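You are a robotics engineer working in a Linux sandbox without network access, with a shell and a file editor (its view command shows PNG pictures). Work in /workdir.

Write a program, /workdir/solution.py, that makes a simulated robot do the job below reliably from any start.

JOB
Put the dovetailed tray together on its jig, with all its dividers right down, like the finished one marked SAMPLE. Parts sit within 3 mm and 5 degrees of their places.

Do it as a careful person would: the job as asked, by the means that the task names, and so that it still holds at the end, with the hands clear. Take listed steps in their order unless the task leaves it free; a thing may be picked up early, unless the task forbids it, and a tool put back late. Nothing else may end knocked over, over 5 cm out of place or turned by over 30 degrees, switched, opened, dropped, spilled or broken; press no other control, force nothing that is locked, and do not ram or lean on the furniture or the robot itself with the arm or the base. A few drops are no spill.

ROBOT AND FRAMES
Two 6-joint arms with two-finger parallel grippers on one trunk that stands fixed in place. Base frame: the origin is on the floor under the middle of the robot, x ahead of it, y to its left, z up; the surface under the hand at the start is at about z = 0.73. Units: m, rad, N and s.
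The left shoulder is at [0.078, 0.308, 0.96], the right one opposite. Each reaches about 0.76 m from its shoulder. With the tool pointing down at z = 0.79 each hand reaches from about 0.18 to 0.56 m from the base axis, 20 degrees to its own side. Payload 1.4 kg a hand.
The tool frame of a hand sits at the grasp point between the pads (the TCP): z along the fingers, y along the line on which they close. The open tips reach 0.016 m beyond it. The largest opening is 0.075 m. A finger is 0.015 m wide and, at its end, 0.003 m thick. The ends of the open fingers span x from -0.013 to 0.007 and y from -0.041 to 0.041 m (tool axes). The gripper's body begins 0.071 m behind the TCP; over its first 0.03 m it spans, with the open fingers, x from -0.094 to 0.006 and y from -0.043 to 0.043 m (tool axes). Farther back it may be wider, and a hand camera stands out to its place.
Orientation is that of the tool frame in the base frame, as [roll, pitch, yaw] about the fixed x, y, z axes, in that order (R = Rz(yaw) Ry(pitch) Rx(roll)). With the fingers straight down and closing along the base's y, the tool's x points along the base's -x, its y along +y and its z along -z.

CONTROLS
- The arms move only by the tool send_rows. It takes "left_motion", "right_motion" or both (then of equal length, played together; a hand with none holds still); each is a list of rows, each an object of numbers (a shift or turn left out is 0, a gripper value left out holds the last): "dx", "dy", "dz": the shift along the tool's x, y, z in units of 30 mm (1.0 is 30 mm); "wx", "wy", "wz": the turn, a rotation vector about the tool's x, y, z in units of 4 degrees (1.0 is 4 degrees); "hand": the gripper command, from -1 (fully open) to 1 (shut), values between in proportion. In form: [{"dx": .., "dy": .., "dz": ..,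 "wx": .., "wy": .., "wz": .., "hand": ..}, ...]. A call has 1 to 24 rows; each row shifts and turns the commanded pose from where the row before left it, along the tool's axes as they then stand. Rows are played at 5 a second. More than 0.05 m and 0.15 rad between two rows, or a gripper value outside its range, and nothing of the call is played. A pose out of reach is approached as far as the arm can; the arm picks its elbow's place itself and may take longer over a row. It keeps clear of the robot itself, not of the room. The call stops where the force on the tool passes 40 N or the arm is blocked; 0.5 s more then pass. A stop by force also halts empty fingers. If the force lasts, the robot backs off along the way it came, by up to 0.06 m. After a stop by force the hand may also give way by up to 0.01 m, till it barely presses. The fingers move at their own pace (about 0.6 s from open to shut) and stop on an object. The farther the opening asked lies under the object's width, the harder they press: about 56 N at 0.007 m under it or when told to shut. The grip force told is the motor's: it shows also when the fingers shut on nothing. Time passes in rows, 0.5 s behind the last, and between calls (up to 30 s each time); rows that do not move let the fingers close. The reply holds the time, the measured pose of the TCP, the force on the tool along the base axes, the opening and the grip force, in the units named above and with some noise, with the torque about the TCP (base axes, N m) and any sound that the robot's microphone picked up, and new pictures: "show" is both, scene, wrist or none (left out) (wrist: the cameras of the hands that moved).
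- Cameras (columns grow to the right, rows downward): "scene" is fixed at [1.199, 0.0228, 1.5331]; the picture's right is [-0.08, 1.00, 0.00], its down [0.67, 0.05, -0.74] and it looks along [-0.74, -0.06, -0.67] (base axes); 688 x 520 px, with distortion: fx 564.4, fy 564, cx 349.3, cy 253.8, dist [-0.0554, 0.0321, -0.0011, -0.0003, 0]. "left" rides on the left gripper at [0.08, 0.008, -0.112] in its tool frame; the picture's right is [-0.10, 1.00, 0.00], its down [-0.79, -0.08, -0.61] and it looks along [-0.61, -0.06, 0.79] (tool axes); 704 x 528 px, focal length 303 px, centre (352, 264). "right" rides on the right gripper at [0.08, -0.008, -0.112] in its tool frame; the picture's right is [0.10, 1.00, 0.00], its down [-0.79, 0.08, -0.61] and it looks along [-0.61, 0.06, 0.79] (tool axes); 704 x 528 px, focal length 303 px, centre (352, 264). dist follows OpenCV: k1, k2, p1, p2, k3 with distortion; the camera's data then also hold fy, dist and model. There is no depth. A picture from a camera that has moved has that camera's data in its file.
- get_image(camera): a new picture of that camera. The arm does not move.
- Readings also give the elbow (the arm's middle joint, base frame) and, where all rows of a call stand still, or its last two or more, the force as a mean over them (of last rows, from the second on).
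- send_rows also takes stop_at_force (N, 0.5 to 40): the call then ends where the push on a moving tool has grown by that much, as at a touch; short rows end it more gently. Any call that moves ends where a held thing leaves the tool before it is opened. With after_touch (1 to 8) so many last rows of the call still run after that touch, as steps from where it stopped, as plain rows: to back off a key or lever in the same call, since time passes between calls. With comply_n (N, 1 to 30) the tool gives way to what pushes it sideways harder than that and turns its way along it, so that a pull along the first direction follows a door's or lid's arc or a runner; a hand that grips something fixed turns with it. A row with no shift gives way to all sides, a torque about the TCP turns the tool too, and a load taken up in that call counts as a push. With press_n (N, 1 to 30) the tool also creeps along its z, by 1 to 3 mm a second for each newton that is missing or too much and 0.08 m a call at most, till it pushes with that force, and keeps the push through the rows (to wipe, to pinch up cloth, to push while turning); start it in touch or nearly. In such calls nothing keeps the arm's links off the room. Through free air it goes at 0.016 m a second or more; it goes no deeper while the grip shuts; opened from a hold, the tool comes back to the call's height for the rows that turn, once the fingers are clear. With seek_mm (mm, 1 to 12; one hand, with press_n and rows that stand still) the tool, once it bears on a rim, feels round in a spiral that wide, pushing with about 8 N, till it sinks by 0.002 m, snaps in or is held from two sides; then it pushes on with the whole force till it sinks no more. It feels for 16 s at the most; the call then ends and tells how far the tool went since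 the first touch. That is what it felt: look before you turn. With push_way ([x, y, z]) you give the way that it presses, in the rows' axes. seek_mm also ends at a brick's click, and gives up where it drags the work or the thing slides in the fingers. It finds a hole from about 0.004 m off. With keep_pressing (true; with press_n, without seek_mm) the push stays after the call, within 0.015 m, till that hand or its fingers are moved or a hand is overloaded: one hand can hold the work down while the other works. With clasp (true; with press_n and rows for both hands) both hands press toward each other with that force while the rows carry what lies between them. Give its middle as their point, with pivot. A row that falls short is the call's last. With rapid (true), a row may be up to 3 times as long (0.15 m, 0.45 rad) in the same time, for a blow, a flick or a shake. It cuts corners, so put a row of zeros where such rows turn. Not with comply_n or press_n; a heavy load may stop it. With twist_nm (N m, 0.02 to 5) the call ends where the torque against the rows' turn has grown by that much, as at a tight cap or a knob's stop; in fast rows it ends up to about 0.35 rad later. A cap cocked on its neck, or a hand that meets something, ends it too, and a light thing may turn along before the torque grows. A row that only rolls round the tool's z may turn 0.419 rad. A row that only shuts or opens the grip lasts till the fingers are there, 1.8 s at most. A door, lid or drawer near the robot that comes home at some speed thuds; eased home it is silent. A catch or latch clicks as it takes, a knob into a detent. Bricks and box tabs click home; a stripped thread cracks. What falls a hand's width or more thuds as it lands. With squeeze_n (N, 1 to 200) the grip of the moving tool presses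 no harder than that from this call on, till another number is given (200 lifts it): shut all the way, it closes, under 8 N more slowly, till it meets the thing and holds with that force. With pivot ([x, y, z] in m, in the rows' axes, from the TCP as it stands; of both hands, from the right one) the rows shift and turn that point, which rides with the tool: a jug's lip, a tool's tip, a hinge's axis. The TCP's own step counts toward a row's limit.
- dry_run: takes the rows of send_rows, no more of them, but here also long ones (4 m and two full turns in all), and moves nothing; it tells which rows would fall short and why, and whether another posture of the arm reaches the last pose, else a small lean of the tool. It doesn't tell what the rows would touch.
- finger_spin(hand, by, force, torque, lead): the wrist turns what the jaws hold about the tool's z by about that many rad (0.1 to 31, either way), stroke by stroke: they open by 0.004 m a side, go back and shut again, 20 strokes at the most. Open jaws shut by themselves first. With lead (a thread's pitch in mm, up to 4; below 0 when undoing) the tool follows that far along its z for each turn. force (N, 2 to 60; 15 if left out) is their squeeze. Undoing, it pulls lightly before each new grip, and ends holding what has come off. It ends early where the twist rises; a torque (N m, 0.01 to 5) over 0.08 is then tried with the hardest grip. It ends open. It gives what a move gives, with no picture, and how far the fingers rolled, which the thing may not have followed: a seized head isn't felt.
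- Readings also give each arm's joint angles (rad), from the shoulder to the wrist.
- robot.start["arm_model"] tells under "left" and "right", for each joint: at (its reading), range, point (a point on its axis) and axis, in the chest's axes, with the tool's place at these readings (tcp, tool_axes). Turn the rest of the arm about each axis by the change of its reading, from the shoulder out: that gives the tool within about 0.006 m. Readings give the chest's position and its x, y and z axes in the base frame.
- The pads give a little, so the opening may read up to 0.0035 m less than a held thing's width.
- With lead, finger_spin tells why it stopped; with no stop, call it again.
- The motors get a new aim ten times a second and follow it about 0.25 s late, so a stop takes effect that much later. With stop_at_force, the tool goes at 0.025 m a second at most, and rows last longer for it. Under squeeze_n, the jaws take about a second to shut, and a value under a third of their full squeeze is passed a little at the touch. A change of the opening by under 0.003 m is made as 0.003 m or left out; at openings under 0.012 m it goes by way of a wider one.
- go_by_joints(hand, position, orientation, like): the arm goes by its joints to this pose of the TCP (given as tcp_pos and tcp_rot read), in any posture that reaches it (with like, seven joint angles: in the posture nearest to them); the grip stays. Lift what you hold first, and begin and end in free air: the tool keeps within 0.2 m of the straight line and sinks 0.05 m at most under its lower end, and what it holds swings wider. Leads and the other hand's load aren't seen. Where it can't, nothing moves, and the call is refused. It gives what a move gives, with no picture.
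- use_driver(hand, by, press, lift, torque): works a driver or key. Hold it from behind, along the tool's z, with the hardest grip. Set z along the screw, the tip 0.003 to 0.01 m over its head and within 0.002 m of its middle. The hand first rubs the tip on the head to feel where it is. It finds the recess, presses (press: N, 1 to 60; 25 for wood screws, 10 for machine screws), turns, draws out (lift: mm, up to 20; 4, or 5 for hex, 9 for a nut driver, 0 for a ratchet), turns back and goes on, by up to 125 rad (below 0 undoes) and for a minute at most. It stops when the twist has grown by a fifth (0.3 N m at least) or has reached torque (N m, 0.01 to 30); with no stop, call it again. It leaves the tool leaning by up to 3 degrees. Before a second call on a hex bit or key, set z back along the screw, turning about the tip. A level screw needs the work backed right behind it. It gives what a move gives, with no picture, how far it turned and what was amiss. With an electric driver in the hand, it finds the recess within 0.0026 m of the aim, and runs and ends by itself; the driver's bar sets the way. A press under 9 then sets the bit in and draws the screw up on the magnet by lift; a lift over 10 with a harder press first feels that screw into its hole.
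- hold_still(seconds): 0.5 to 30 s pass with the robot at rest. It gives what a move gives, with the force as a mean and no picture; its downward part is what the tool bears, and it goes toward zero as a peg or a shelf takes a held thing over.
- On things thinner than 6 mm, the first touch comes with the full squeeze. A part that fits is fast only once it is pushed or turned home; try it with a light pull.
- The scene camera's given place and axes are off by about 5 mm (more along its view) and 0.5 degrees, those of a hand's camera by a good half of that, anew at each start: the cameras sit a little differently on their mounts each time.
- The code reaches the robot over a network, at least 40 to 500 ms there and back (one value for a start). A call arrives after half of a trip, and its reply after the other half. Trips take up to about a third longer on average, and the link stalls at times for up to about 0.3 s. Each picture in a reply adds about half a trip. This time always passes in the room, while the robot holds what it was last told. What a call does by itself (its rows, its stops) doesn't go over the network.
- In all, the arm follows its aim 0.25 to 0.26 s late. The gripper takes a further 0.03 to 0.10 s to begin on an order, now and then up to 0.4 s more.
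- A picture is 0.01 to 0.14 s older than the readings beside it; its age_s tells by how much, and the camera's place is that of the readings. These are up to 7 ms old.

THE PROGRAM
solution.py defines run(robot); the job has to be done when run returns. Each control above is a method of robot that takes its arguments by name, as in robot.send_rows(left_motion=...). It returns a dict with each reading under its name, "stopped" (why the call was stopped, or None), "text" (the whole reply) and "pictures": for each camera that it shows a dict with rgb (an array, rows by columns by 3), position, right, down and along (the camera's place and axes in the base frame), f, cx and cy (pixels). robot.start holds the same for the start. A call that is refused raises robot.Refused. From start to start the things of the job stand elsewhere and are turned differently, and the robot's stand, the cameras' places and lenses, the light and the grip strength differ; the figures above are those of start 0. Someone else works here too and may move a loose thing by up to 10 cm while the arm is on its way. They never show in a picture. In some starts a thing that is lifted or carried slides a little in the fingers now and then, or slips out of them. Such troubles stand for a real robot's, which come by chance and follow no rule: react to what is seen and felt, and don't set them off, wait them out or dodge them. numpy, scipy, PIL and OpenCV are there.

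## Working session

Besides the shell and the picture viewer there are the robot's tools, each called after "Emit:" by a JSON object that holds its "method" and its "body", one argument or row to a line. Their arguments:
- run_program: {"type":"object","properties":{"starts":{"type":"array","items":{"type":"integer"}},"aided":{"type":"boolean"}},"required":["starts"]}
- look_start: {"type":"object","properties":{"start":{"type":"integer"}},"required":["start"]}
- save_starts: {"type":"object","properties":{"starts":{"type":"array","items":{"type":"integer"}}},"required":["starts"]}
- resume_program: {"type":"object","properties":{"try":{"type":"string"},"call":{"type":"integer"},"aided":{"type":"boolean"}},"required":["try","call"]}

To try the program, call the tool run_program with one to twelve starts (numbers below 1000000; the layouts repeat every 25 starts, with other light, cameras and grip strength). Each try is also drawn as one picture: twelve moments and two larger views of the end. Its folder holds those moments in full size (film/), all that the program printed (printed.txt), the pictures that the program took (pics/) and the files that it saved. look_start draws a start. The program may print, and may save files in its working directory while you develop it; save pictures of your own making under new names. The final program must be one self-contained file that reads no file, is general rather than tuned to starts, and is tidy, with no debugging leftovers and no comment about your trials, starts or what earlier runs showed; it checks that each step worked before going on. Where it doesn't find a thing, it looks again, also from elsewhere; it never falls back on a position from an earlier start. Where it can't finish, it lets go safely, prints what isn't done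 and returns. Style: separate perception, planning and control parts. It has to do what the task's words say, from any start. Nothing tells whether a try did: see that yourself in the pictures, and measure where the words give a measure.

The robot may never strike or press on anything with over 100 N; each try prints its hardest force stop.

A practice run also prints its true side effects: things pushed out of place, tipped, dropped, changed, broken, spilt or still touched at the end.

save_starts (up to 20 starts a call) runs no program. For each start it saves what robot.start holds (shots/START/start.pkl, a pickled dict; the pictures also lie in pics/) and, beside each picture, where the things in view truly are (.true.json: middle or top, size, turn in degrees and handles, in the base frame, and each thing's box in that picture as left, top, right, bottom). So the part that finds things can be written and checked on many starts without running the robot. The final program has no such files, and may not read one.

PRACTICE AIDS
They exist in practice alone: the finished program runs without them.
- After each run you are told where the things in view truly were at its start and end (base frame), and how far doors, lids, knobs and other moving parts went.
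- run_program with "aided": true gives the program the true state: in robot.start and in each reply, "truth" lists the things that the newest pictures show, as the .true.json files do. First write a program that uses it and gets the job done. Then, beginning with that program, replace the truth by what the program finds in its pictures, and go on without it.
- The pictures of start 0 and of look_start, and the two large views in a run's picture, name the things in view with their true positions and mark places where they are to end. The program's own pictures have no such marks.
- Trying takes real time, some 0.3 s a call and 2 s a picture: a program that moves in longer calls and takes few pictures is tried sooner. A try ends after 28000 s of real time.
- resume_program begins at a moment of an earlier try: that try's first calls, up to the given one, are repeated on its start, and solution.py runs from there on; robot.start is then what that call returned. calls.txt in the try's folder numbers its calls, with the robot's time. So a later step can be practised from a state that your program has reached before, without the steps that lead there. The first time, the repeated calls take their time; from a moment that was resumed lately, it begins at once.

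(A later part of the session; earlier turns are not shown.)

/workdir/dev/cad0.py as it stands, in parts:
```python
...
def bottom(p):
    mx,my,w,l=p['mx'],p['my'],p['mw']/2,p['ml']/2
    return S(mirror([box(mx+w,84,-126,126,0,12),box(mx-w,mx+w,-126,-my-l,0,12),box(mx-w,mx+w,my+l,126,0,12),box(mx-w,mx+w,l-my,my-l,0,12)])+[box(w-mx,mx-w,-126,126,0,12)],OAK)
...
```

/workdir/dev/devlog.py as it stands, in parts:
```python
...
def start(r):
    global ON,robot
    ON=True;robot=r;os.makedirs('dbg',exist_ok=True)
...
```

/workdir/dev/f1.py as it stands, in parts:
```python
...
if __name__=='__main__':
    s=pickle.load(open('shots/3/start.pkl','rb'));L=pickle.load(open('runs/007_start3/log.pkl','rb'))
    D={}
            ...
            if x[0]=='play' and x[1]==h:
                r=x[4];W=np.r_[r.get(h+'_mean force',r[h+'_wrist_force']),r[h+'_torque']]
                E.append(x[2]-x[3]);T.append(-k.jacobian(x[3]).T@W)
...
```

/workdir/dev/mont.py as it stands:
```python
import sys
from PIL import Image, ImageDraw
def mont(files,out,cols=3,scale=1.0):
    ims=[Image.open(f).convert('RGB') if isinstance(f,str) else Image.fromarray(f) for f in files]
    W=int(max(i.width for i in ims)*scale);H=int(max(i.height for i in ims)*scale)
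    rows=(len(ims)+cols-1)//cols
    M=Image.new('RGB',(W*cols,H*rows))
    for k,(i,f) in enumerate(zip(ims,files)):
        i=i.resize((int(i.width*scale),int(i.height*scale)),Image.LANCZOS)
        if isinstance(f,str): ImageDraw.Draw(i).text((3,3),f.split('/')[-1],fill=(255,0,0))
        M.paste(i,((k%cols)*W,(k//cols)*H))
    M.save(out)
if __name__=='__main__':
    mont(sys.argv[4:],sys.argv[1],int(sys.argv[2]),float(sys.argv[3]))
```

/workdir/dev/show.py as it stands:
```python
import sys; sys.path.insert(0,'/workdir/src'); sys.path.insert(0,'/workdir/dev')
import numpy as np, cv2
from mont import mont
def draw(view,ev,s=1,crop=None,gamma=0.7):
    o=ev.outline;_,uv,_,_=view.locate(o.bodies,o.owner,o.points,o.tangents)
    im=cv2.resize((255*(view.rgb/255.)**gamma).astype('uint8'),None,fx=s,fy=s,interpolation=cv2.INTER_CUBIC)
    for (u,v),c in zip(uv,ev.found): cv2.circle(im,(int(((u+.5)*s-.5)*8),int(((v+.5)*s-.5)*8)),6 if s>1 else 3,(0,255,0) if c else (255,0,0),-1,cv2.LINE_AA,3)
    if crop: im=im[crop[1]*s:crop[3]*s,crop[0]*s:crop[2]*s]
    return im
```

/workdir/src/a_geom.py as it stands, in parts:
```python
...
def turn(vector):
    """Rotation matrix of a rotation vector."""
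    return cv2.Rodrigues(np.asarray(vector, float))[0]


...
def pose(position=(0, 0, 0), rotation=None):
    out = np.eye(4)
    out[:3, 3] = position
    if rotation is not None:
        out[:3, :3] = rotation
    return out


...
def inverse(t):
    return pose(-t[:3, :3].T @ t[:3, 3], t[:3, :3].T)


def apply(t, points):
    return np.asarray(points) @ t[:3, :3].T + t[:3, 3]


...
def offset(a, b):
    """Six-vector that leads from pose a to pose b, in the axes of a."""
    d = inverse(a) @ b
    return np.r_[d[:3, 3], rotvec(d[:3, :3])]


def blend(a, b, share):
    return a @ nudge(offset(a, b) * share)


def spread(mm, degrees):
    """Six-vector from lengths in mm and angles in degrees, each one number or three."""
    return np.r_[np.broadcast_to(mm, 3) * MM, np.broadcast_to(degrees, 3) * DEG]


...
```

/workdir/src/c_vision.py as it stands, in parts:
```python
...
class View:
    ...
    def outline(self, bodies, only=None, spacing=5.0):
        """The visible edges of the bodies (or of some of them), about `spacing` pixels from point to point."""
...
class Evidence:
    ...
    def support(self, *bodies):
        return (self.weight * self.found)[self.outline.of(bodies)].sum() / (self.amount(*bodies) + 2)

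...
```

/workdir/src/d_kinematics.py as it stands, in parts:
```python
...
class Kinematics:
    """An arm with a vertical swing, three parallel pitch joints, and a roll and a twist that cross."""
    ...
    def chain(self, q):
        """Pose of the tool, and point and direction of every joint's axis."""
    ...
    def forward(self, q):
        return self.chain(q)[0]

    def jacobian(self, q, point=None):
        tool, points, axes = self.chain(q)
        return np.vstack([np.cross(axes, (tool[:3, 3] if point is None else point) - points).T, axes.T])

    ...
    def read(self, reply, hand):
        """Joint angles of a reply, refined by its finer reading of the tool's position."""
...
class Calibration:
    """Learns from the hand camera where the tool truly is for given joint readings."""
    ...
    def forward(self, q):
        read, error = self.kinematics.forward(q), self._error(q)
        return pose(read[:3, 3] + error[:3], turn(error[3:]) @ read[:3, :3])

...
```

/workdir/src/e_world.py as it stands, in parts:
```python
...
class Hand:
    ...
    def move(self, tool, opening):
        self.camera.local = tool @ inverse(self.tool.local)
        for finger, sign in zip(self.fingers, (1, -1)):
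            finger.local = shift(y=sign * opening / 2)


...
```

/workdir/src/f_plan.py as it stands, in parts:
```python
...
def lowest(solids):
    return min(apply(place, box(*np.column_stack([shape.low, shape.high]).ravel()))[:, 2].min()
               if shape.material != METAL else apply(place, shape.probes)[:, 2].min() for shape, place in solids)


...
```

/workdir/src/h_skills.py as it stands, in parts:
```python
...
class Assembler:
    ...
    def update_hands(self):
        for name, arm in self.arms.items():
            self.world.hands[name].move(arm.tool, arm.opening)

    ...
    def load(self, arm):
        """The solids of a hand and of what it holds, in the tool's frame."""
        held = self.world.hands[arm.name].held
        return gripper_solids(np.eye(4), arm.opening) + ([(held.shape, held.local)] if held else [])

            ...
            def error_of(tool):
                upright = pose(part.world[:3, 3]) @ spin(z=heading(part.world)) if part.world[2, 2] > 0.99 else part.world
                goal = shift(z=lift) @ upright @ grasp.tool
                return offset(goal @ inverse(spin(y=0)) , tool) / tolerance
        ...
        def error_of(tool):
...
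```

```bash
cd /workdir && cat > dev/f5.py <<'EOF'
from f1 import *
s,L=pickle.load(open(sys.argv[1]+'/log.pkl','rb'));h='right';k=Kinematics(s,h)
t=0
for tag,aim,q,r in L:
    F=np.array(r[h+'_wrist_force'])
    print(f'{tag:7s}',f"{r['clock']-t:.1f}",dev.vec(aim-L[0][1],[1000]*6).replace('.0',''),dev.vec(q-L[0][1],[1000]*6),dev.vec(F,[1]*3));t=r['clock']
EOF
python dev/f5.py runs/009_start3
```

```text
jump    1.5 [0 0 0 0 0 0] [27.2 -14.1 23.0 -10.3 16.9 28.1] [-14.1 -1.4 -3.1]
goj     1.0 [1 0 0 0 0 0] [0.7 -11.1 0.1 -6.8 12.6 6.8] [-0.7 -0.5 1.1]
goj     0.9 [2 0 0 0 0 0] [1.2 -11.6 1.4 -7.4 12.4 6.6] [1.1 -0.5 0.7]
goj     0.9 [1 0 0 0 0 0] [1.2 -11.6 1.4 -7.4 12.4 6.6] [-0.1 0.2 0.5]
goj     0.9 [0 0 0 0 0 0] [-0.1 -12.2 2.2 -7.3 12.5 5.8] [-4.8 -1.2 -0.4]
goj     0.9 [-1 0 0 0 0 0] [0.4 -12.9 4.1 -8.7 12.2 5.2] [-7.9 -2.5 -1.3]
goj     0.9 [-2 0 0 0 0 0] [0.1 -12.9 4.1 -8.7 12.2 5.1] [-7.8 -2.5 -0.6]
goj     1.0 [-1 0 0 0 0 0] [0.1 -12.9 4.1 -8.7 12.2 5.1] [-7.4 -1.5 -1.2]
goj     0.9 [0 0 0 0 0 0] [1.3 -11.7 1.5 -7.2 12.3 5.5] [-2.2 0.5 0.5]
goj     0.9 [1 0 0 0 0 0] [1.3 -11.8 1.6 -7.1 12.3 5.6] [-2.9 -0.3 0.4]
goj     0.9 [2 0 0 0 0 0] [2.3 -11.7 1.5 -7.3 12.1 6.2] [-2.4 -1.5 0.6]
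goj     0.9 [1 0 0 0 0 0] [2.3 -11.7 1.5 -7.3 12.1 6.2] [-2.9 -0.2 0.4]
goj     1.0 [0 0 0 0 0 0] [1.3 -12.9 4.0 -8.8 12.3 5.7] [-7.2 -2.4 -1.5]
  hold  1.2 [0 0 0 0 0 0] [1.3 -12.9 4.0 -8.8 12.3 5.7] [-7.2 -1.3 -1.4]
row1    0.9 [1 0 0 0 0 0] [1.3 -12.9 4.0 -8.8 12.3 5.7] [-8.0 -2.6 -2.2]
  hold  1.2 [1 0 0 0 0 0] [1.3 -12.9 4.0 -8.8 12.3 5.7] [-6.8 -1.1 -1.3]
row1    1.0 [2 0 0 0 0 0] [2.2 -11.6 1.4 -7.4 12.1 6.2] [-2.2 0.0 1.0]
  hold  1.2 [2 0 0 0 0 0] [2.2 -11.6 1.4 -7.4 12.1 6.2] [-1.9 -0.7 0.2]
row1    0.9 [1 0 0 0 0 0] [2.2 -11.6 1.4 -7.4 12.1 6.2] [-0.9 -0.7 0.5]
  hold  1.2 [1 0 0 0 0 0] [2.2 -11.6 1.4 -7.4 12.1 6.2] [-2.3 -0.5 1.1]
row1    0.9 [0 0 0 0 0 0] [0.7 -13.1 4.3 -8.5 12.3 5.3] [-7.9 -1.5 -2.3]
  hold  1.2 [0 0 0 0 0 0] [0.7 -13.1 4.3 -8.5 12.3 5.3] [-8.1 -2.4 -1.1]
row1    0.9 [-1 0 0 0 0 0] [0.0 -13.1 4.3 -8.5 12.2 5.1] [-7.2 -3.2 -1.0]
  hold  1.2 [-1 0 0 0 0 0] [0.0 -13.1 4.3 -8.5 12.2 5.1] [-6.8 -1.6 -0.7]
row1    0.9 [-2 0 0 0 0 0] [-0.5 -12.4 2.5 -6.9 12.5 5.5] [-4.1 -1.6 -1.0]
  hold  1.3 [-2 0 0 0 0 0] [-0.6 -12.3 2.4 -7.0 12.5 5.5] [-4.3 -1.4 -0.8]
row1    0.9 [-1 0 0 0 0 0] [-0.5 -13.3 5.1 -4.7 11.6 4.9] [-12.0 -3.8 -3.1]
  hold  1.2 [-1 0 0 0 0 0] [-0.5 -12.9 3.9 -2.1 12.4 5.0] [-8.8 -2.7 -2.3]
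row1    0.9 [0 0 0 0 0 0] [0.7 -13.2 5.4 -3.4 12.5 5.6] [-12.9 -4.4 -3.1]
  hold  1.2 [0 0 0 0 0 0] [0.7 -13.2 5.4 -3.4 12.5 5.6] [-12.8 -3.5 -2.6]
row1    1.1 [1 0 0 0 0 0] [1.7 -12.7 2.1 -2.0 11.3 4.8] [-11.6 -3.5 -3.4]
  hold  1.3 [1 0 0 0 0 0] [1.4 -12.8 2.0 -2.1 11.6 5.6] [-9.4 -2.8 -1.7]
row1    0.9 [2 0 0 0 0 0] [2.3 -13.5 0.4 -3.2 12.0 6.7] [-13.3 -4.4 -2.9]
  hold  1.2 [2 0 0 0 0 0] [2.9 -13.5 0.4 -3.3 12.3 7.0] [-13.2 -4.1 -2.9]
row1    1.0 [1 0 0 0 0 0] [2.8 -13.2 -1.1 -2.1 12.3 6.9] [-6.0 -1.6 -0.4]
  hold  1.2 [1 0 0 0 0 0] [2.6 -13.2 -1.1 -2.0 12.3 6.8] [-7.4 -2.2 -1.7]
row1    0.9 [0 0 0 0 0 0] [1.5 -14.0 -4.1 -1.2 11.4 5.6] [-13.1 -4.4 -4.0]
  hold  1.2 [0 0 0 0 0 0] [1.6 -13.9 -4.5 -0.0 11.4 5.3] [-14.1 -4.3 -4.0]
twist   0.9 [0 0 0 0 0 20] [1.4 -11.9 -8.7 1.7 11.8 10.2] [1.4 0.2 1.3]
twist   1.0 [0 0 0 0 0 40] [1.7 -12.6 -7.2 1.4 11.7 25.9] [-3.9 -2.2 -0.2]
twist   0.9 [0 0 0 0 0 20] [1.0 -12.8 -6.6 0.4 11.4 28.0] [-5.6 -1.5 -0.6]
twist   1.1 [0 0 0 0 0 0] [0.9 -12.0 -9.9 3.7 11.7 9.6] [-5.8 -1.2 0.3]
twist   1.0 [0 0 0 0 0 -20] [1.2 -12.4 -11.5 5.4 12.1 -8.7] [-5.3 -2.2 -0.9]
twist   1.1 [0 0 0 0 0 -40] [0.8 -10.9 -7.0 6.8 11.9 -26.8] [1.4 0.5 2.2]
twist   1.0 [0 0 0 0 0 -20] [0.7 -12.2 -4.4 5.3 10.9 -26.8] [-4.9 -2.4 -0.4]
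twist   1.1 [0 0 0 0 0 0] [1.0 -11.9 10.8 -1.8 10.4 -8.4] [-1.0 -0.3 -0.7]
twist   0.9 [0 0 0 0 0 20] [1.2 -10.6 7.1 0.1 10.3 9.6] [2.5 0.1 1.2]
twist   0.9 [0 0 0 0 0 40] [-0.1 -13.0 11.0 -1.9 10.7 25.6] [-12.5 -4.1 -2.4]
twist   1.0 [0 0 0 0 0 20] [-0.3 -13.1 -7.2 1.8 9.8 27.4] [-12.1 -4.5 -2.7]
twist   1.0 [0 0 0 0 0 0] [-0.6 -11.5 -10.4 4.8 10.4 7.1] [-4.5 -1.2 -0.5]
rapid   0.9 [1 0 0 0 0 0] [0.8 -11.3 -1.5 6.7 10.4 4.9] [5.0 1.1 2.7]
rapid   0.9 [2 0 0 0 0 0] [1.0 -9.7 5.1 5.7 9.8 5.1] [5.7 2.4 3.4]
rapid   0.9 [1 0 0 0 0 0] [-0.1 -10.1 5.7 5.4 10.0 5.4] [4.1 0.7 2.4]
rapid   1.0 [0 0 0 0 0 0] [-0.1 -10.1 5.7 5.4 10.0 5.4] [4.3 1.4 1.8]
rapid   0.9 [-1 0 0 0 0 0] [-0.1 -10.1 5.7 5.4 10.0 5.4] [4.4 1.7 3.5]
rapid   0.9 [-2 0 0 0 0 0] [-0.1 -10.1 5.7 5.4 10.0 5.4] [3.4 1.2 2.1]
rapid   0.9 [-1 0 0 0 0 0] [0.5 -11.4 9.0 3.5 10.1 4.7] [-2.7 -0.4 -0.3]
rapid   0.9 [0 0 0 0 0 0] [1.2 -9.8 6.5 4.9 10.2 4.9] [7.0 2.2 2.8]
rapid   0.9 [1 0 0 0 0 0] [1.1 -10.8 9.3 3.2 10.3 4.9] [-1.3 -0.4 0.5]
rapid   1.2 [2 0 0 0 0 0] [1.7 -10.7 9.1 3.0 10.2 5.1] [-0.5 -0.5 0.7]
rapid   0.9 [1 0 0 0 0 0] [1.4 -10.8 9.1 3.1 10.2 5.0] [-0.1 0.7 1.0]
rapid   1.0 [0 0 0 0 0 0] [0.0 -10.6 9.3 3.0 10.4 5.2] [-3.1 -1.4 -0.6]
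saf     0.9 [1 0 0 0 0 0] [1.5 -11.5 10.9 2.2 10.2 5.1] [-7.9 -1.9 -1.7]
saf     0.9 [2 0 0 0 0 0] [1.5 -11.5 10.9 2.2 10.2 5.1] [-6.4 -2.9 -2.1]
saf     0.9 [1 0 0 0 0 0] [1.4 -10.9 9.1 3.2 10.2 5.1] [-0.7 -0.3 -0.2]
saf     0.9 [0 0 0 0 0 0] [1.4 -10.9 9.1 3.2 10.2 5.1] [-0.4 -0.3 0.4]
saf     1.0 [-1 0 0 0 0 0] [-0.4 -11.6 11.1 2.1 10.1 5.3] [-7.1 -2.9 -1.8]
saf     0.9 [-2 0 0 0 0 0] [-0.7 -11.9 11.8 1.8 10.1 5.1] [-7.7 -2.2 -1.9]
saf     0.9 [-1 0 0 0 0 0] [-0.6 -11.7 11.8 1.7 10.1 5.1] [-9.5 -2.5 -2.3]
saf     0.9 [0 0 0 0 0 0] [0.5 -11.7 11.8 2.1 10.1 4.5] [-11.6 -3.7 -2.8]
saf     0.9 [1 0 0 0 0 0] [1.3 -12.0 7.5 1.8 10.0 4.7] [-12.0 -4.4 -2.7]
saf     1.0 [2 0 0 0 0 0] [1.8 -13.1 4.2 0.4 9.6 4.6] [-13.2 -3.1 -2.6]
saf     0.9 [1 0 0 0 0 0] [1.1 -11.3 0.1 2.4 10.3 5.1] [-1.0 -0.4 0.1]
saf     0.9 [0 0 0 0 0 0] [1.0 -11.3 0.1 2.5 10.3 5.1] [-1.3 -0.6 0.7]
row5    1.7 [1 0 0 0 0 0] [2.3 -11.0 0.0 3.1 9.7 4.6] [1.7 -0.1 1.6]
row5    1.7 [2 0 0 0 0 0] [3.1 -9.9 10.7 0.3 10.2 5.0] [4.2 1.0 1.8]
row5    1.7 [1 0 0 0 0 0] [1.6 -9.1 14.1 0.4 10.4 4.7] [6.7 1.8 3.0]
row5    1.7 [0 0 0 0 0 0] [1.3 -10.6 18.1 -2.0 10.7 5.3] [-3.7 -1.8 -1.3]
row5    1.8 [-1 0 0 0 0 0] [0.9 -10.9 18.9 -2.1 10.7 5.1] [-7.4 -2.8 -3.1]
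row5    1.7 [-2 0 0 0 0 0] [-0.6 -13.3 -1.0 -3.6 10.2 5.1] [-13.3 -4.3 -2.7]
row5    1.7 [-1 0 0 0 0 0] [-0.3 -11.3 -6.6 -1.4 9.5 5.1] [-1.9 -0.5 1.0]
row5    1.7 [0 0 0 0 0 0] [-0.2 -11.3 -6.7 -1.5 9.5 5.2] [-0.2 0.6 1.9]
row5    1.8 [1 0 0 0 0 0] [1.4 -10.8 -6.8 0.1 10.1 5.1] [3.6 1.6 3.6]
row5    1.7 [2 0 0 0 0 0] [2.0 -9.8 3.6 0.2 10.1 4.6] [5.8 2.0 2.6]
row5    1.7 [1 0 0 0 0 0] [1.3 -9.8 6.6 1.8 9.7 4.8] [4.4 1.5 2.4]
row5    1.8 [0 0 0 0 0 0] [0.5 -10.8 9.4 0.0 9.3 5.0] [-1.7 -1.6 -0.5]
bigJ1   0.9 [20 0 0 0 0 0] [12.0 -9.2 7.4 1.0 10.5 5.1] [6.7 1.6 1.6]
bigJ1   0.9 [40 0 0 0 0 0] [32.8 -10.0 11.6 -1.8 10.5 4.8] [0.7 -0.3 0.1]
bigJ1   0.9 [20 0 0 0 0 0] [26.6 -12.0 9.0 -1.4 9.9 2.7] [-9.7 -3.2 -3.7]
bigJ1   0.9 [0 0 0 0 0 0] [2.8 -11.8 8.2 -2.6 10.5 3.6] [-10.1 -3.8 -2.8]
bigJ1   0.9 [-20 0 0 0 0 0] [-15.0 -12.7 -3.3 -0.5 9.4 2.8] [-8.8 -1.8 -3.0]
bigJ1   0.9 [-40 0 0 0 0 0] [-34.7 -14.3 -6.9 1.9 9.0 2.6] [-14.1 -4.8 -3.6]
bigJ1   1.0 [-20 0 0 0 0 0] [-26.5 -12.6 -6.8 3.0 9.4 3.0] [-3.5 -2.6 0.9]
bigJ1   0.9 [0 0 0 0 0 0] [-3.8 -11.6 -8.0 3.3 9.3 3.3] [-2.5 -1.3 0.5]
bigJ1   0.9 [20 0 0 0 0 0] [15.1 -10.9 -0.4 3.6 9.7 5.0] [2.2 -0.4 2.1]
bigJ1   0.9 [40 0 0 0 0 0] [34.2 -10.0 -1.7 4.5 9.8 4.8] [2.7 0.2 1.7]
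bigJ1   0.9 [20 0 0 0 0 0] [28.6 -10.5 0.6 3.3 9.6 3.5] [-1.4 -0.2 -0.7]
bigJ1   1.0 [0 0 0 0 0 0] [2.9 -10.0 2.1 5.7 9.2 3.1] [4.4 2.3 3.4]
gojbig  0.9 [20 0 0 0 0 0] [12.1 -9.9 14.1 -3.0 9.5 4.6] [0.5 -0.5 0.1]
gojbig  0.9 [40 0 0 0 0 0] [34.5 -10.9 16.3 -4.4 9.2 4.5] [-8.8 -3.6 -3.2]
gojbig  1.0 [20 0 0 0 0 0] [28.5 -9.2 12.5 -3.2 9.0 3.9] [-1.4 0.7 1.0]
gojbig  0.9 [0 0 0 0 0 0] [4.7 -11.0 15.9 -4.0 9.2 2.8] [-7.8 -2.5 -1.3]
gojbig  0.9 [-20 0 0 0 0 0] [-14.5 -10.7 16.0 -4.1 9.2 2.6] [-7.4 -1.8 -2.8]
gojbig  1.0 [-40 0 0 0 0 0] [-34.5 -11.9 17.5 -4.2 9.5 2.9] [-10.0 -2.7 -3.3]
gojbig  0.9 [-20 0 0 0 0 0] [-28.7 -11.1 14.4 -4.5 8.7 3.4] [-11.0 -3.7 -3.4]
gojbig  0.9 [0 0 0 0 0 0] [-5.8 -9.6 10.9 -3.6 9.0 3.1] [1.7 0.2 1.7]
gojbig  1.0 [20 0 0 0 0 0] [15.4 -8.9 16.8 -6.1 9.2 4.7] [6.2 2.1 2.2]
gojbig  1.0 [40 0 0 0 0 0] [34.9 -10.4 21.4 -8.7 9.1 5.1] [-8.6 -4.1 -2.4]
gojbig  0.9 [20 0 0 0 0 0] [28.5 -11.4 10.8 -7.3 9.4 3.8] [-11.9 -3.2 -3.1]
gojbig  1.1 [0 0 0 0 0 0] [5.8 -12.9 2.0 -4.1 9.0 3.2] [-13.0 -4.4 -3.1]
```

```bash
cd /workdir && cat > dev/f6.py <<'EOF'
from f1 import *
s=pickle.load(open('shots/3/start.pkl','rb'));L=pickle.load(open('runs/007_start3/log.pkl','rb'))
K=np.array([60,52,50,4.5,5.5,5.5])
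for h in HANDS:
    k=Kinematics(s,h);P=[x for x in L if x[0]=='play' and x[1]==h]
    rows=[[] for _ in range(6)]
    for a,b in zip(P,P[1:]):
        dq=b[3]-a[3];lag=b[2]-b[3];r=b[4];held=r[h+'_finger_force']>20
        T=k.forward(b[3]);J=k.jacobian(b[3],apply(T,(-.03 if h=='right' else 0,0,.02)));Jw=k.jacobian(b[3],apply(T,(-.02,0,-.1)))
        for j in range(6):
            if abs(dq[j])>(.006 if j in(0,1,2) else .003) and np.abs(dq).max()<.35:
                rows[j].append([lag[j]*1000,1,np.sign(dq[j]),held*J[2,j]/K[j]*1000,Jw[2,j]/K[j]*1000])
    for j in range(6):
        R=np.array(rows[j]);X=R[:,1:];w=np.ones(len(R))
        for _ in range(10):
            c=np.linalg.solve((X.T*w)@X+np.diag([.01,.01,3,3]),(X.T*w)@R[:,0]);e=R[:,0]-X@c;w=1/(1+(e/6)**2)
        print(h,j+1,len(R),'bias,band,W,sag',c,'mad',np.median(abs(e)).round(1))
EOF
python dev/f6.py
```

```text
left 1 4 bias,band,W,sag [2.96 1.66 0.   0.  ] mad 0.8
left 2 7 bias,band,W,sag [ 7.41 27.56  1.25  1.24] mad 4.9
left 3 6 bias,band,W,sag [0.11 8.08 0.9  0.3 ] mad 1.5
left 4 8 bias,band,W,sag [-1.6  14.03  0.83  0.84] mad 2.0
left 5 3 bias,band,W,sag [-2.23  7.83  0.19  0.34] mad 0.6
left 6 5 bias,band,W,sag [ 1.74  8.95 -0.08  0.1 ] mad 1.3
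right 1 2 bias,band,W,sag [-0.89  3.14  0.    0.  ] mad 0.0
right 2 19 bias,band,W,sag [ 6.49 22.93  1.62  0.65] mad 4.4
right 3 12 bias,band,W,sag [-0.5   5.44 -3.24  0.09] mad 3.9
right 4 39 bias,band,W,sag [-30.5    8.05   0.1   -1.97] mad 4.7
right 5 14 bias,band,W,sag [ 2.08 15.15  0.78 -0.25] mad 1.2
right 6 9 bias,band,W,sag [ 0.33 10.06  0.08  0.22] mad 1.5
```

```bash
cd /workdir && cat > src/g_arm.py <<'EOF'
from f_plan import *


# ============================================================================
# Control: moving a soft arm whose joints stick
# ============================================================================

STIFFNESS = np.array([60.0, 52.0, 50.0, 4.5, 5.5, 5.5])      # N m per rad
FRICTION = np.array([4.5, 25.0, 9.0, 12.0, 11.0, 10.0]) * 1e-3  # how far a joint's aim has to lead it (rad)
SCATTER = np.array([1.8, 4.5, 6.0, 3.0, 2.0, 2.0]) * 1e-3       # how far a joint tends to miss (rad)
OPEN = 0.075


class Interrupted(Exception):
    """A move ended before its last row."""


class Friction:
    """Learns the middle and the half width of the band within which each joint stays put."""

    def __init__(self):
        self.band = np.column_stack([np.zeros(6), FRICTION])
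        self.variance = np.array([np.diag([0.6 * f + 0.002, 0.35 * f]) ** 2 for f in FRICTION])

    def lead(self, way):
        return self.band[:, 0] + way * self.band[:, 1]

    def learn(self, way, lag, travel):
        for joint, usual in enumerate(FRICTION):
            self.variance[joint] += np.diag([(0.1 + 0.4 * min(travel, 1)) * usual, 0.04 * usual]) ** 2
            if way[joint]:
                sense, variance = np.array([1, way[joint]]), self.variance[joint]
                doubt = sense @ variance @ sense + SCATTER[joint] ** 2
                surprise = np.clip(lag[joint] - sense @ self.band[joint], -2.5 * doubt ** 0.5, 2.5 * doubt ** 0.5)
                self.band[joint] += variance @ sense / doubt * surprise
                self.band[joint, 1] = np.clip(self.band[joint, 1], 0.4 * usual, 2 * usual)
                self.variance[joint] -= np.outer(variance @ sense, sense @ variance) / doubt


class Arm:
    """Drives one arm joint by joint, making up for its friction and its softness.

    A push is a list of (force in the base frame, point in the tool's frame) that the tool is to exert.
    """

    def __init__(self, robot, name):
        self.robot, self.name = robot, name
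        self.kinematics = Kinematics(robot.start, name)
        self.calibration = Calibration(self.kinematics)
        self.friction = Friction()
        self.burden = []
        self.urge = np.zeros(6)
        self._take(robot.start)
        self.aim = self.q

    def _take(self, reply):
        self.reply = reply
        self.q = self.kinematics.read(reply, self.name)
        self.opening = reply[self.name + "_grip_width"]

    @property
    def tool(self):
        return self.calibration.forward(self.q)

    def _strain(self, q, push=()):
        """How far the aims have to lie beyond the joints to bear the load and to exert a push."""
        tool, points, axes = self.kinematics.chain(q)
        torque = sum(np.cross(axes, apply(tool, point) - points) @ force for force, point in [*self.burden, *push])
        return torque / STIFFNESS

    def aim_for(self, q, way=0, push=()):
        return q + self.friction.lead(way) + self._strain(q, push)

    def jump(self, q):
        """Goes through free air by an absolute command, so that the rows start from a known aim again."""
        target = self.kinematics.forward(q)
        self._take(self.robot.go_by_joints(hand=self.name, position=target[:3, 3].tolist(),
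                                           orientation=Rotation.from_matrix(target[:3, :3]).as_euler("xyz").tolist()))
        self.aim = q

    def play(self, aims, opening=None):
        """Sends joint aims as rows."""
        rows, last = [], self.kinematics.forward(self.aim)
        for aim in aims:
            aim = np.clip(aim, *self.kinematics.limits.T)
            aim[ELBOW] = max(aim[ELBOW], self.kinematics.straight + 0.1)
            step = offset(last, self.kinematics.forward(aim))
            count = int(max(np.linalg.norm(step[:3]) / 0.045, np.linalg.norm(step[3:]) / 0.135)) + 1
            for q in np.linspace(self.aim, aim, count + 1)[1:]:
                target = self.kinematics.forward(q)
                step, last = offset(last, target) / spread(30, 4), target
                rows.append(dict(zip(("dx", "dy", "dz", "wx", "wy", "wz"), step.tolist())))
                if opening is not None:
                    rows[-1]["hand"] = float(np.clip(1 - 2 * opening / OPEN, -1, 1))
            self.aim = aim
        for first in range(0, len(rows), 24):
            self._take(self.robot.send_rows(**{self.name + "_motion": rows[first:first + 24]}))
            dev.log("play", self.name, self.aim.copy(), self.q.copy(), {k: v for k, v in self.reply.items() if k != "pictures"})  #DEV
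            if self.reply["stopped"]:
                dev.say("STOPPED", first, len(rows), self.reply["text"][:400])  #DEV
                self.jump(self.aim_for(self.q))
                raise Interrupted(self.reply["stopped"])

    def picture(self):
        reply = self.robot.get_image(camera=self.name)
        if self.name + "_joint angles" in reply:
            self._take(reply)
        return reply["pictures"][self.name]

    def grip(self, opening):
        """Lets the joints rest while the fingers move."""
        self.play([self.aim_for(self.q)] * 5, opening)

    def follow(self, path, opening=None, free=True, push=()):
        """Moves along a list of joint angles, one row each. A move that may touch something teaches nothing."""
        start, aims = self.q, []
        way, anchor = np.zeros(6), self.q.copy()
        for i, q in enumerate(path):
            ahead = path[min(i + 1, len(path) - 1)]
            moving = np.abs(ahead - anchor) > 0.6 * SCATTER
            way = np.where(moving, np.sign(ahead - anchor), way)
            anchor = np.where(moving, q, anchor)
            aims.append(self.aim_for(q, way, push))
        self.play(aims + aims[-1:], opening)
        self.urge = np.zeros(6)
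        if free:
            moved = np.abs(self.q - start)
            self.friction.learn(way * (moved > 2 * SCATTER), self.aim - self.q - self._strain(self.q), moved.max())
        dev.say(f"  follow {self.name} n={len(path)} miss {dev.mr(self.q - path[-1])} F {self.reply[self.name + '_wrist_force']} mid {dev.mr(self.friction.band[:, 0])} half {dev.mr(self.friction.band[:, 1])}")  #DEV

    def step(self, change, free=True, push=()):
        """Moves some joints by small angles and lets the others rest; a joint that has stuck is urged on harder."""
        way, before = np.sign(change), self.q
        self.urge *= self.urge * way > 0
        self.play([self.aim_for(self.q + change, way, push) + self.urge] * 2)
        stuck = (self.q - before) * way < np.minimum(0.3 * np.abs(change), 0.001)
        self.urge = np.where(stuck, self.urge + way * SCATTER, 0 if free else self.urge)
        if free:
            self.friction.learn(way, self.aim - self.q - self._strain(self.q), 0.0)
        dev.say(f"    step {dev.vec(change, [1000] * 6)} got {dev.vec(self.q - before, [1000] * 6)} urge {dev.mr(self.urge)} mid {dev.mr(self.friction.band[:, 0])} half {dev.mr(self.friction.band[:, 1])}")  #DEV

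    def line_to(self, goal, pace=8 * MM):
        """Joint angles along the straight line to given ones."""
        a, b = self.kinematics.forward(self.q), self.kinematics.forward(goal)
        gap = offset(a, b)
        count = int(max(np.linalg.norm(gap[:3]), 0.2 * np.linalg.norm(gap[3:])) / pace) + 1
        path = [self.kinematics.inverse(blend(a, b, (i + 1) / count)) for i in range(count - 1)]
        return [q for q in path if q is not None] + [goal]

    def arc_to(self, goal, solids, height):
        """Joint angles that ease to given ones, raised at the shoulder where the tool's solids would pass too low."""
        span = np.abs(goal - self.q) * (16, 16, 12, 12, 12, 11)
        shares = np.linspace(0, 1, int(span.max()) + 3)[1:-1]
        path = []
        for share in (1 - np.cos(shares * math.pi)) / 4 + shares / 2:
            q = self.q + share * (goal - self.q)
            tool = self.calibration.forward(q)
            lacking = height - lowest([(shape, tool @ place) for shape, place in solids])
            q[SHOULDER] += max(0.0, lacking) / self.kinematics.jacobian(q)[2, SHOULDER]
            path.append(q)
        return path + [goal]

    def correction(self, error_of, joints=range(6)):
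        """Joint changes that best undo an error, a function of the tool's pose that is given in tolerances.

        Each joint that moves adds its scatter, so the fewest and steadiest joints are used.
        """
        tool = self.tool
        error = error_of(tool)
        effect = np.array([error_of(pose(tool[:3, 3] + c[:3], turn(c[3:]) @ tool[:3, :3])) - error
                           for c in self.kinematics.jacobian(self.q).T * 1e-3]).T / 1e-3
        noise = ((effect * SCATTER) ** 2).sum(0)
        best = (math.inf, np.zeros(6))
        for size in range(1, len(joints) + 1):
            for used in map(list, itertools.combinations(joints, size)):
                part = effect[:, used]
                change = np.linalg.solve(part.T @ part + np.eye(size) / 0.05 ** 2, -part.T @ error)
                cost = ((error + part @ change) ** 2).sum() + 0.35 * noise[used].sum() + (change ** 2).sum() / 0.05 ** 2
                if cost < best[0]:
                    best = (cost, np.zeros(6))
                    best[1][used] = change
        return best[1]
EOF
cat > dev/devlog.py <<'EOF'
import pickle,os,time,numpy as np
ON=False;N=0;LOG=[];SAVE=True;robot=None;T0=time.time();FIRST=0
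def start(r):
    """On a resumed try, puts the original start back and returns the checkpoint."""
    global ON,robot,CK,NOW
    ON=True;robot=r;os.makedirs('dbg',exist_ok=True);CK=None
    if r.start['clock']>1:
        path=open('/workdir/dev/resume.txt').read().strip()
        NOW=r.start;CK=pickle.load(open(path,'rb'));r.start=pickle.load(open(os.path.dirname(path)+'/start.pkl','rb'))
    pickle.dump(r.start,open('start.pkl','wb'))
def save(job,g,tag):
    w=job.world
    S=dict(tag=tag,jig=w.jig.local,bottom=w.bottom.local,scene=w.scene_camera.local,parked=dict(job.parked),
      parts=[(p.local,p.rest,[k for k in g if g[k] is p.play][0],p.seat and p.seat.name,p.parent is w.jig) for p in w.parts],
      hands={n:(h.tool.local,h.sightings) for n,h in w.hands.items()},
      arms={n:(a.aim,a.q,a.opening,a.friction.__dict__,{k:v for k,v in a.calibration.__dict__.items() if k!='kinematics'}) for n,a in job.arms.items()})
    pickle.dump(S,open(f'ck_{tag}.pkl','wb'));say(f'CHECKPOINT {tag} t={max(a.reply["clock"] for a in job.arms.values()):.1f} real={time.time()-T0:.0f}')
def restore(job,g):
    if not CK: return False
    w=job.world;w.jig.local=CK['jig'];w.bottom.local=CK['bottom'];w.scene_camera.local=CK['scene'];job.parked.update(CK['parked'])
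    for p,(l,r,play,seat,onjig) in zip(w.parts,CK['parts']):
        p.parent=w.jig if onjig else w.bottom;p.local=l;p.rest=r;p.play=g[play];p.seat=next((s for s in g['SEATS'] if s.name==seat),None)
    for n,h in w.hands.items(): h.tool.local,h.sightings=CK['hands'][n]
    for n,a in job.arms.items():
        a.aim,a.q,a.opening,f,c=CK['arms'][n];a.friction.__dict__.update(f);a.calibration.__dict__.update(c)
    job.update_hands();return True
def say(*a):
    if ON:
        with open('dev.txt','a') as f: print(*a,file=f)
def vec(v,k=(1000,1000,1000,57.3,57.3,57.3)): return '['+' '.join(f'{x*y:.1f}' for x,y in zip(v,k))+']'
def mr(v): return '['+' '.join(f'{x*1000:.0f}' for x in v)+']'
def log(*a):
    if ON: LOG.append(a)
def seen(name,view,ev,tag):
    global N
    if not ON: return
    import cv2
    from show import draw
    N+=1
    cv2.imwrite(f'dbg/{N:03d}.jpg',draw(view,ev,2)[...,::-1],[1,80])
    if tag: say(f'  pic {N} {name} {tag} {ev.support(*ev.outline.bodies):.2f}')
def end():
    if ON: pickle.dump(LOG,open('log.pkl','wb'))
EOF
cat dev/show.py; df -h /workdir | tail -1; du -sh runs/007_start3
```

```text
import sys; sys.path.insert(0,'/workdir/src'); sys.path.insert(0,'/workdir/dev')
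import numpy as np, cv2
from mont import mont
def draw(view,ev,s=1,crop=None,gamma=0.7):
    o=ev.outline;_,uv,_,_=view.locate(o.bodies,o.owner,o.points,o.tangents)
    im=cv2.resize((255*(view.rgb/255.)**gamma).astype('uint8'),None,fx=s,fy=s,interpolation=cv2.INTER_CUBIC)
    for (u,v),c in zip(uv,ev.found): cv2.circle(im,(int(((u+.5)*s-.5)*8),int(((v+.5)*s-.5)*8)),6 if s>1 else 3,(0,255,0) if c else (255,0,0),-1,cv2.LINE_AA,3)
    if crop: im=im[crop[1]*s:crop[3]*s,crop[0]*s:crop[2]*s]
    return im
/dev/vda        252G  2.0G   80G   3% /
37M	runs/007_start3
```

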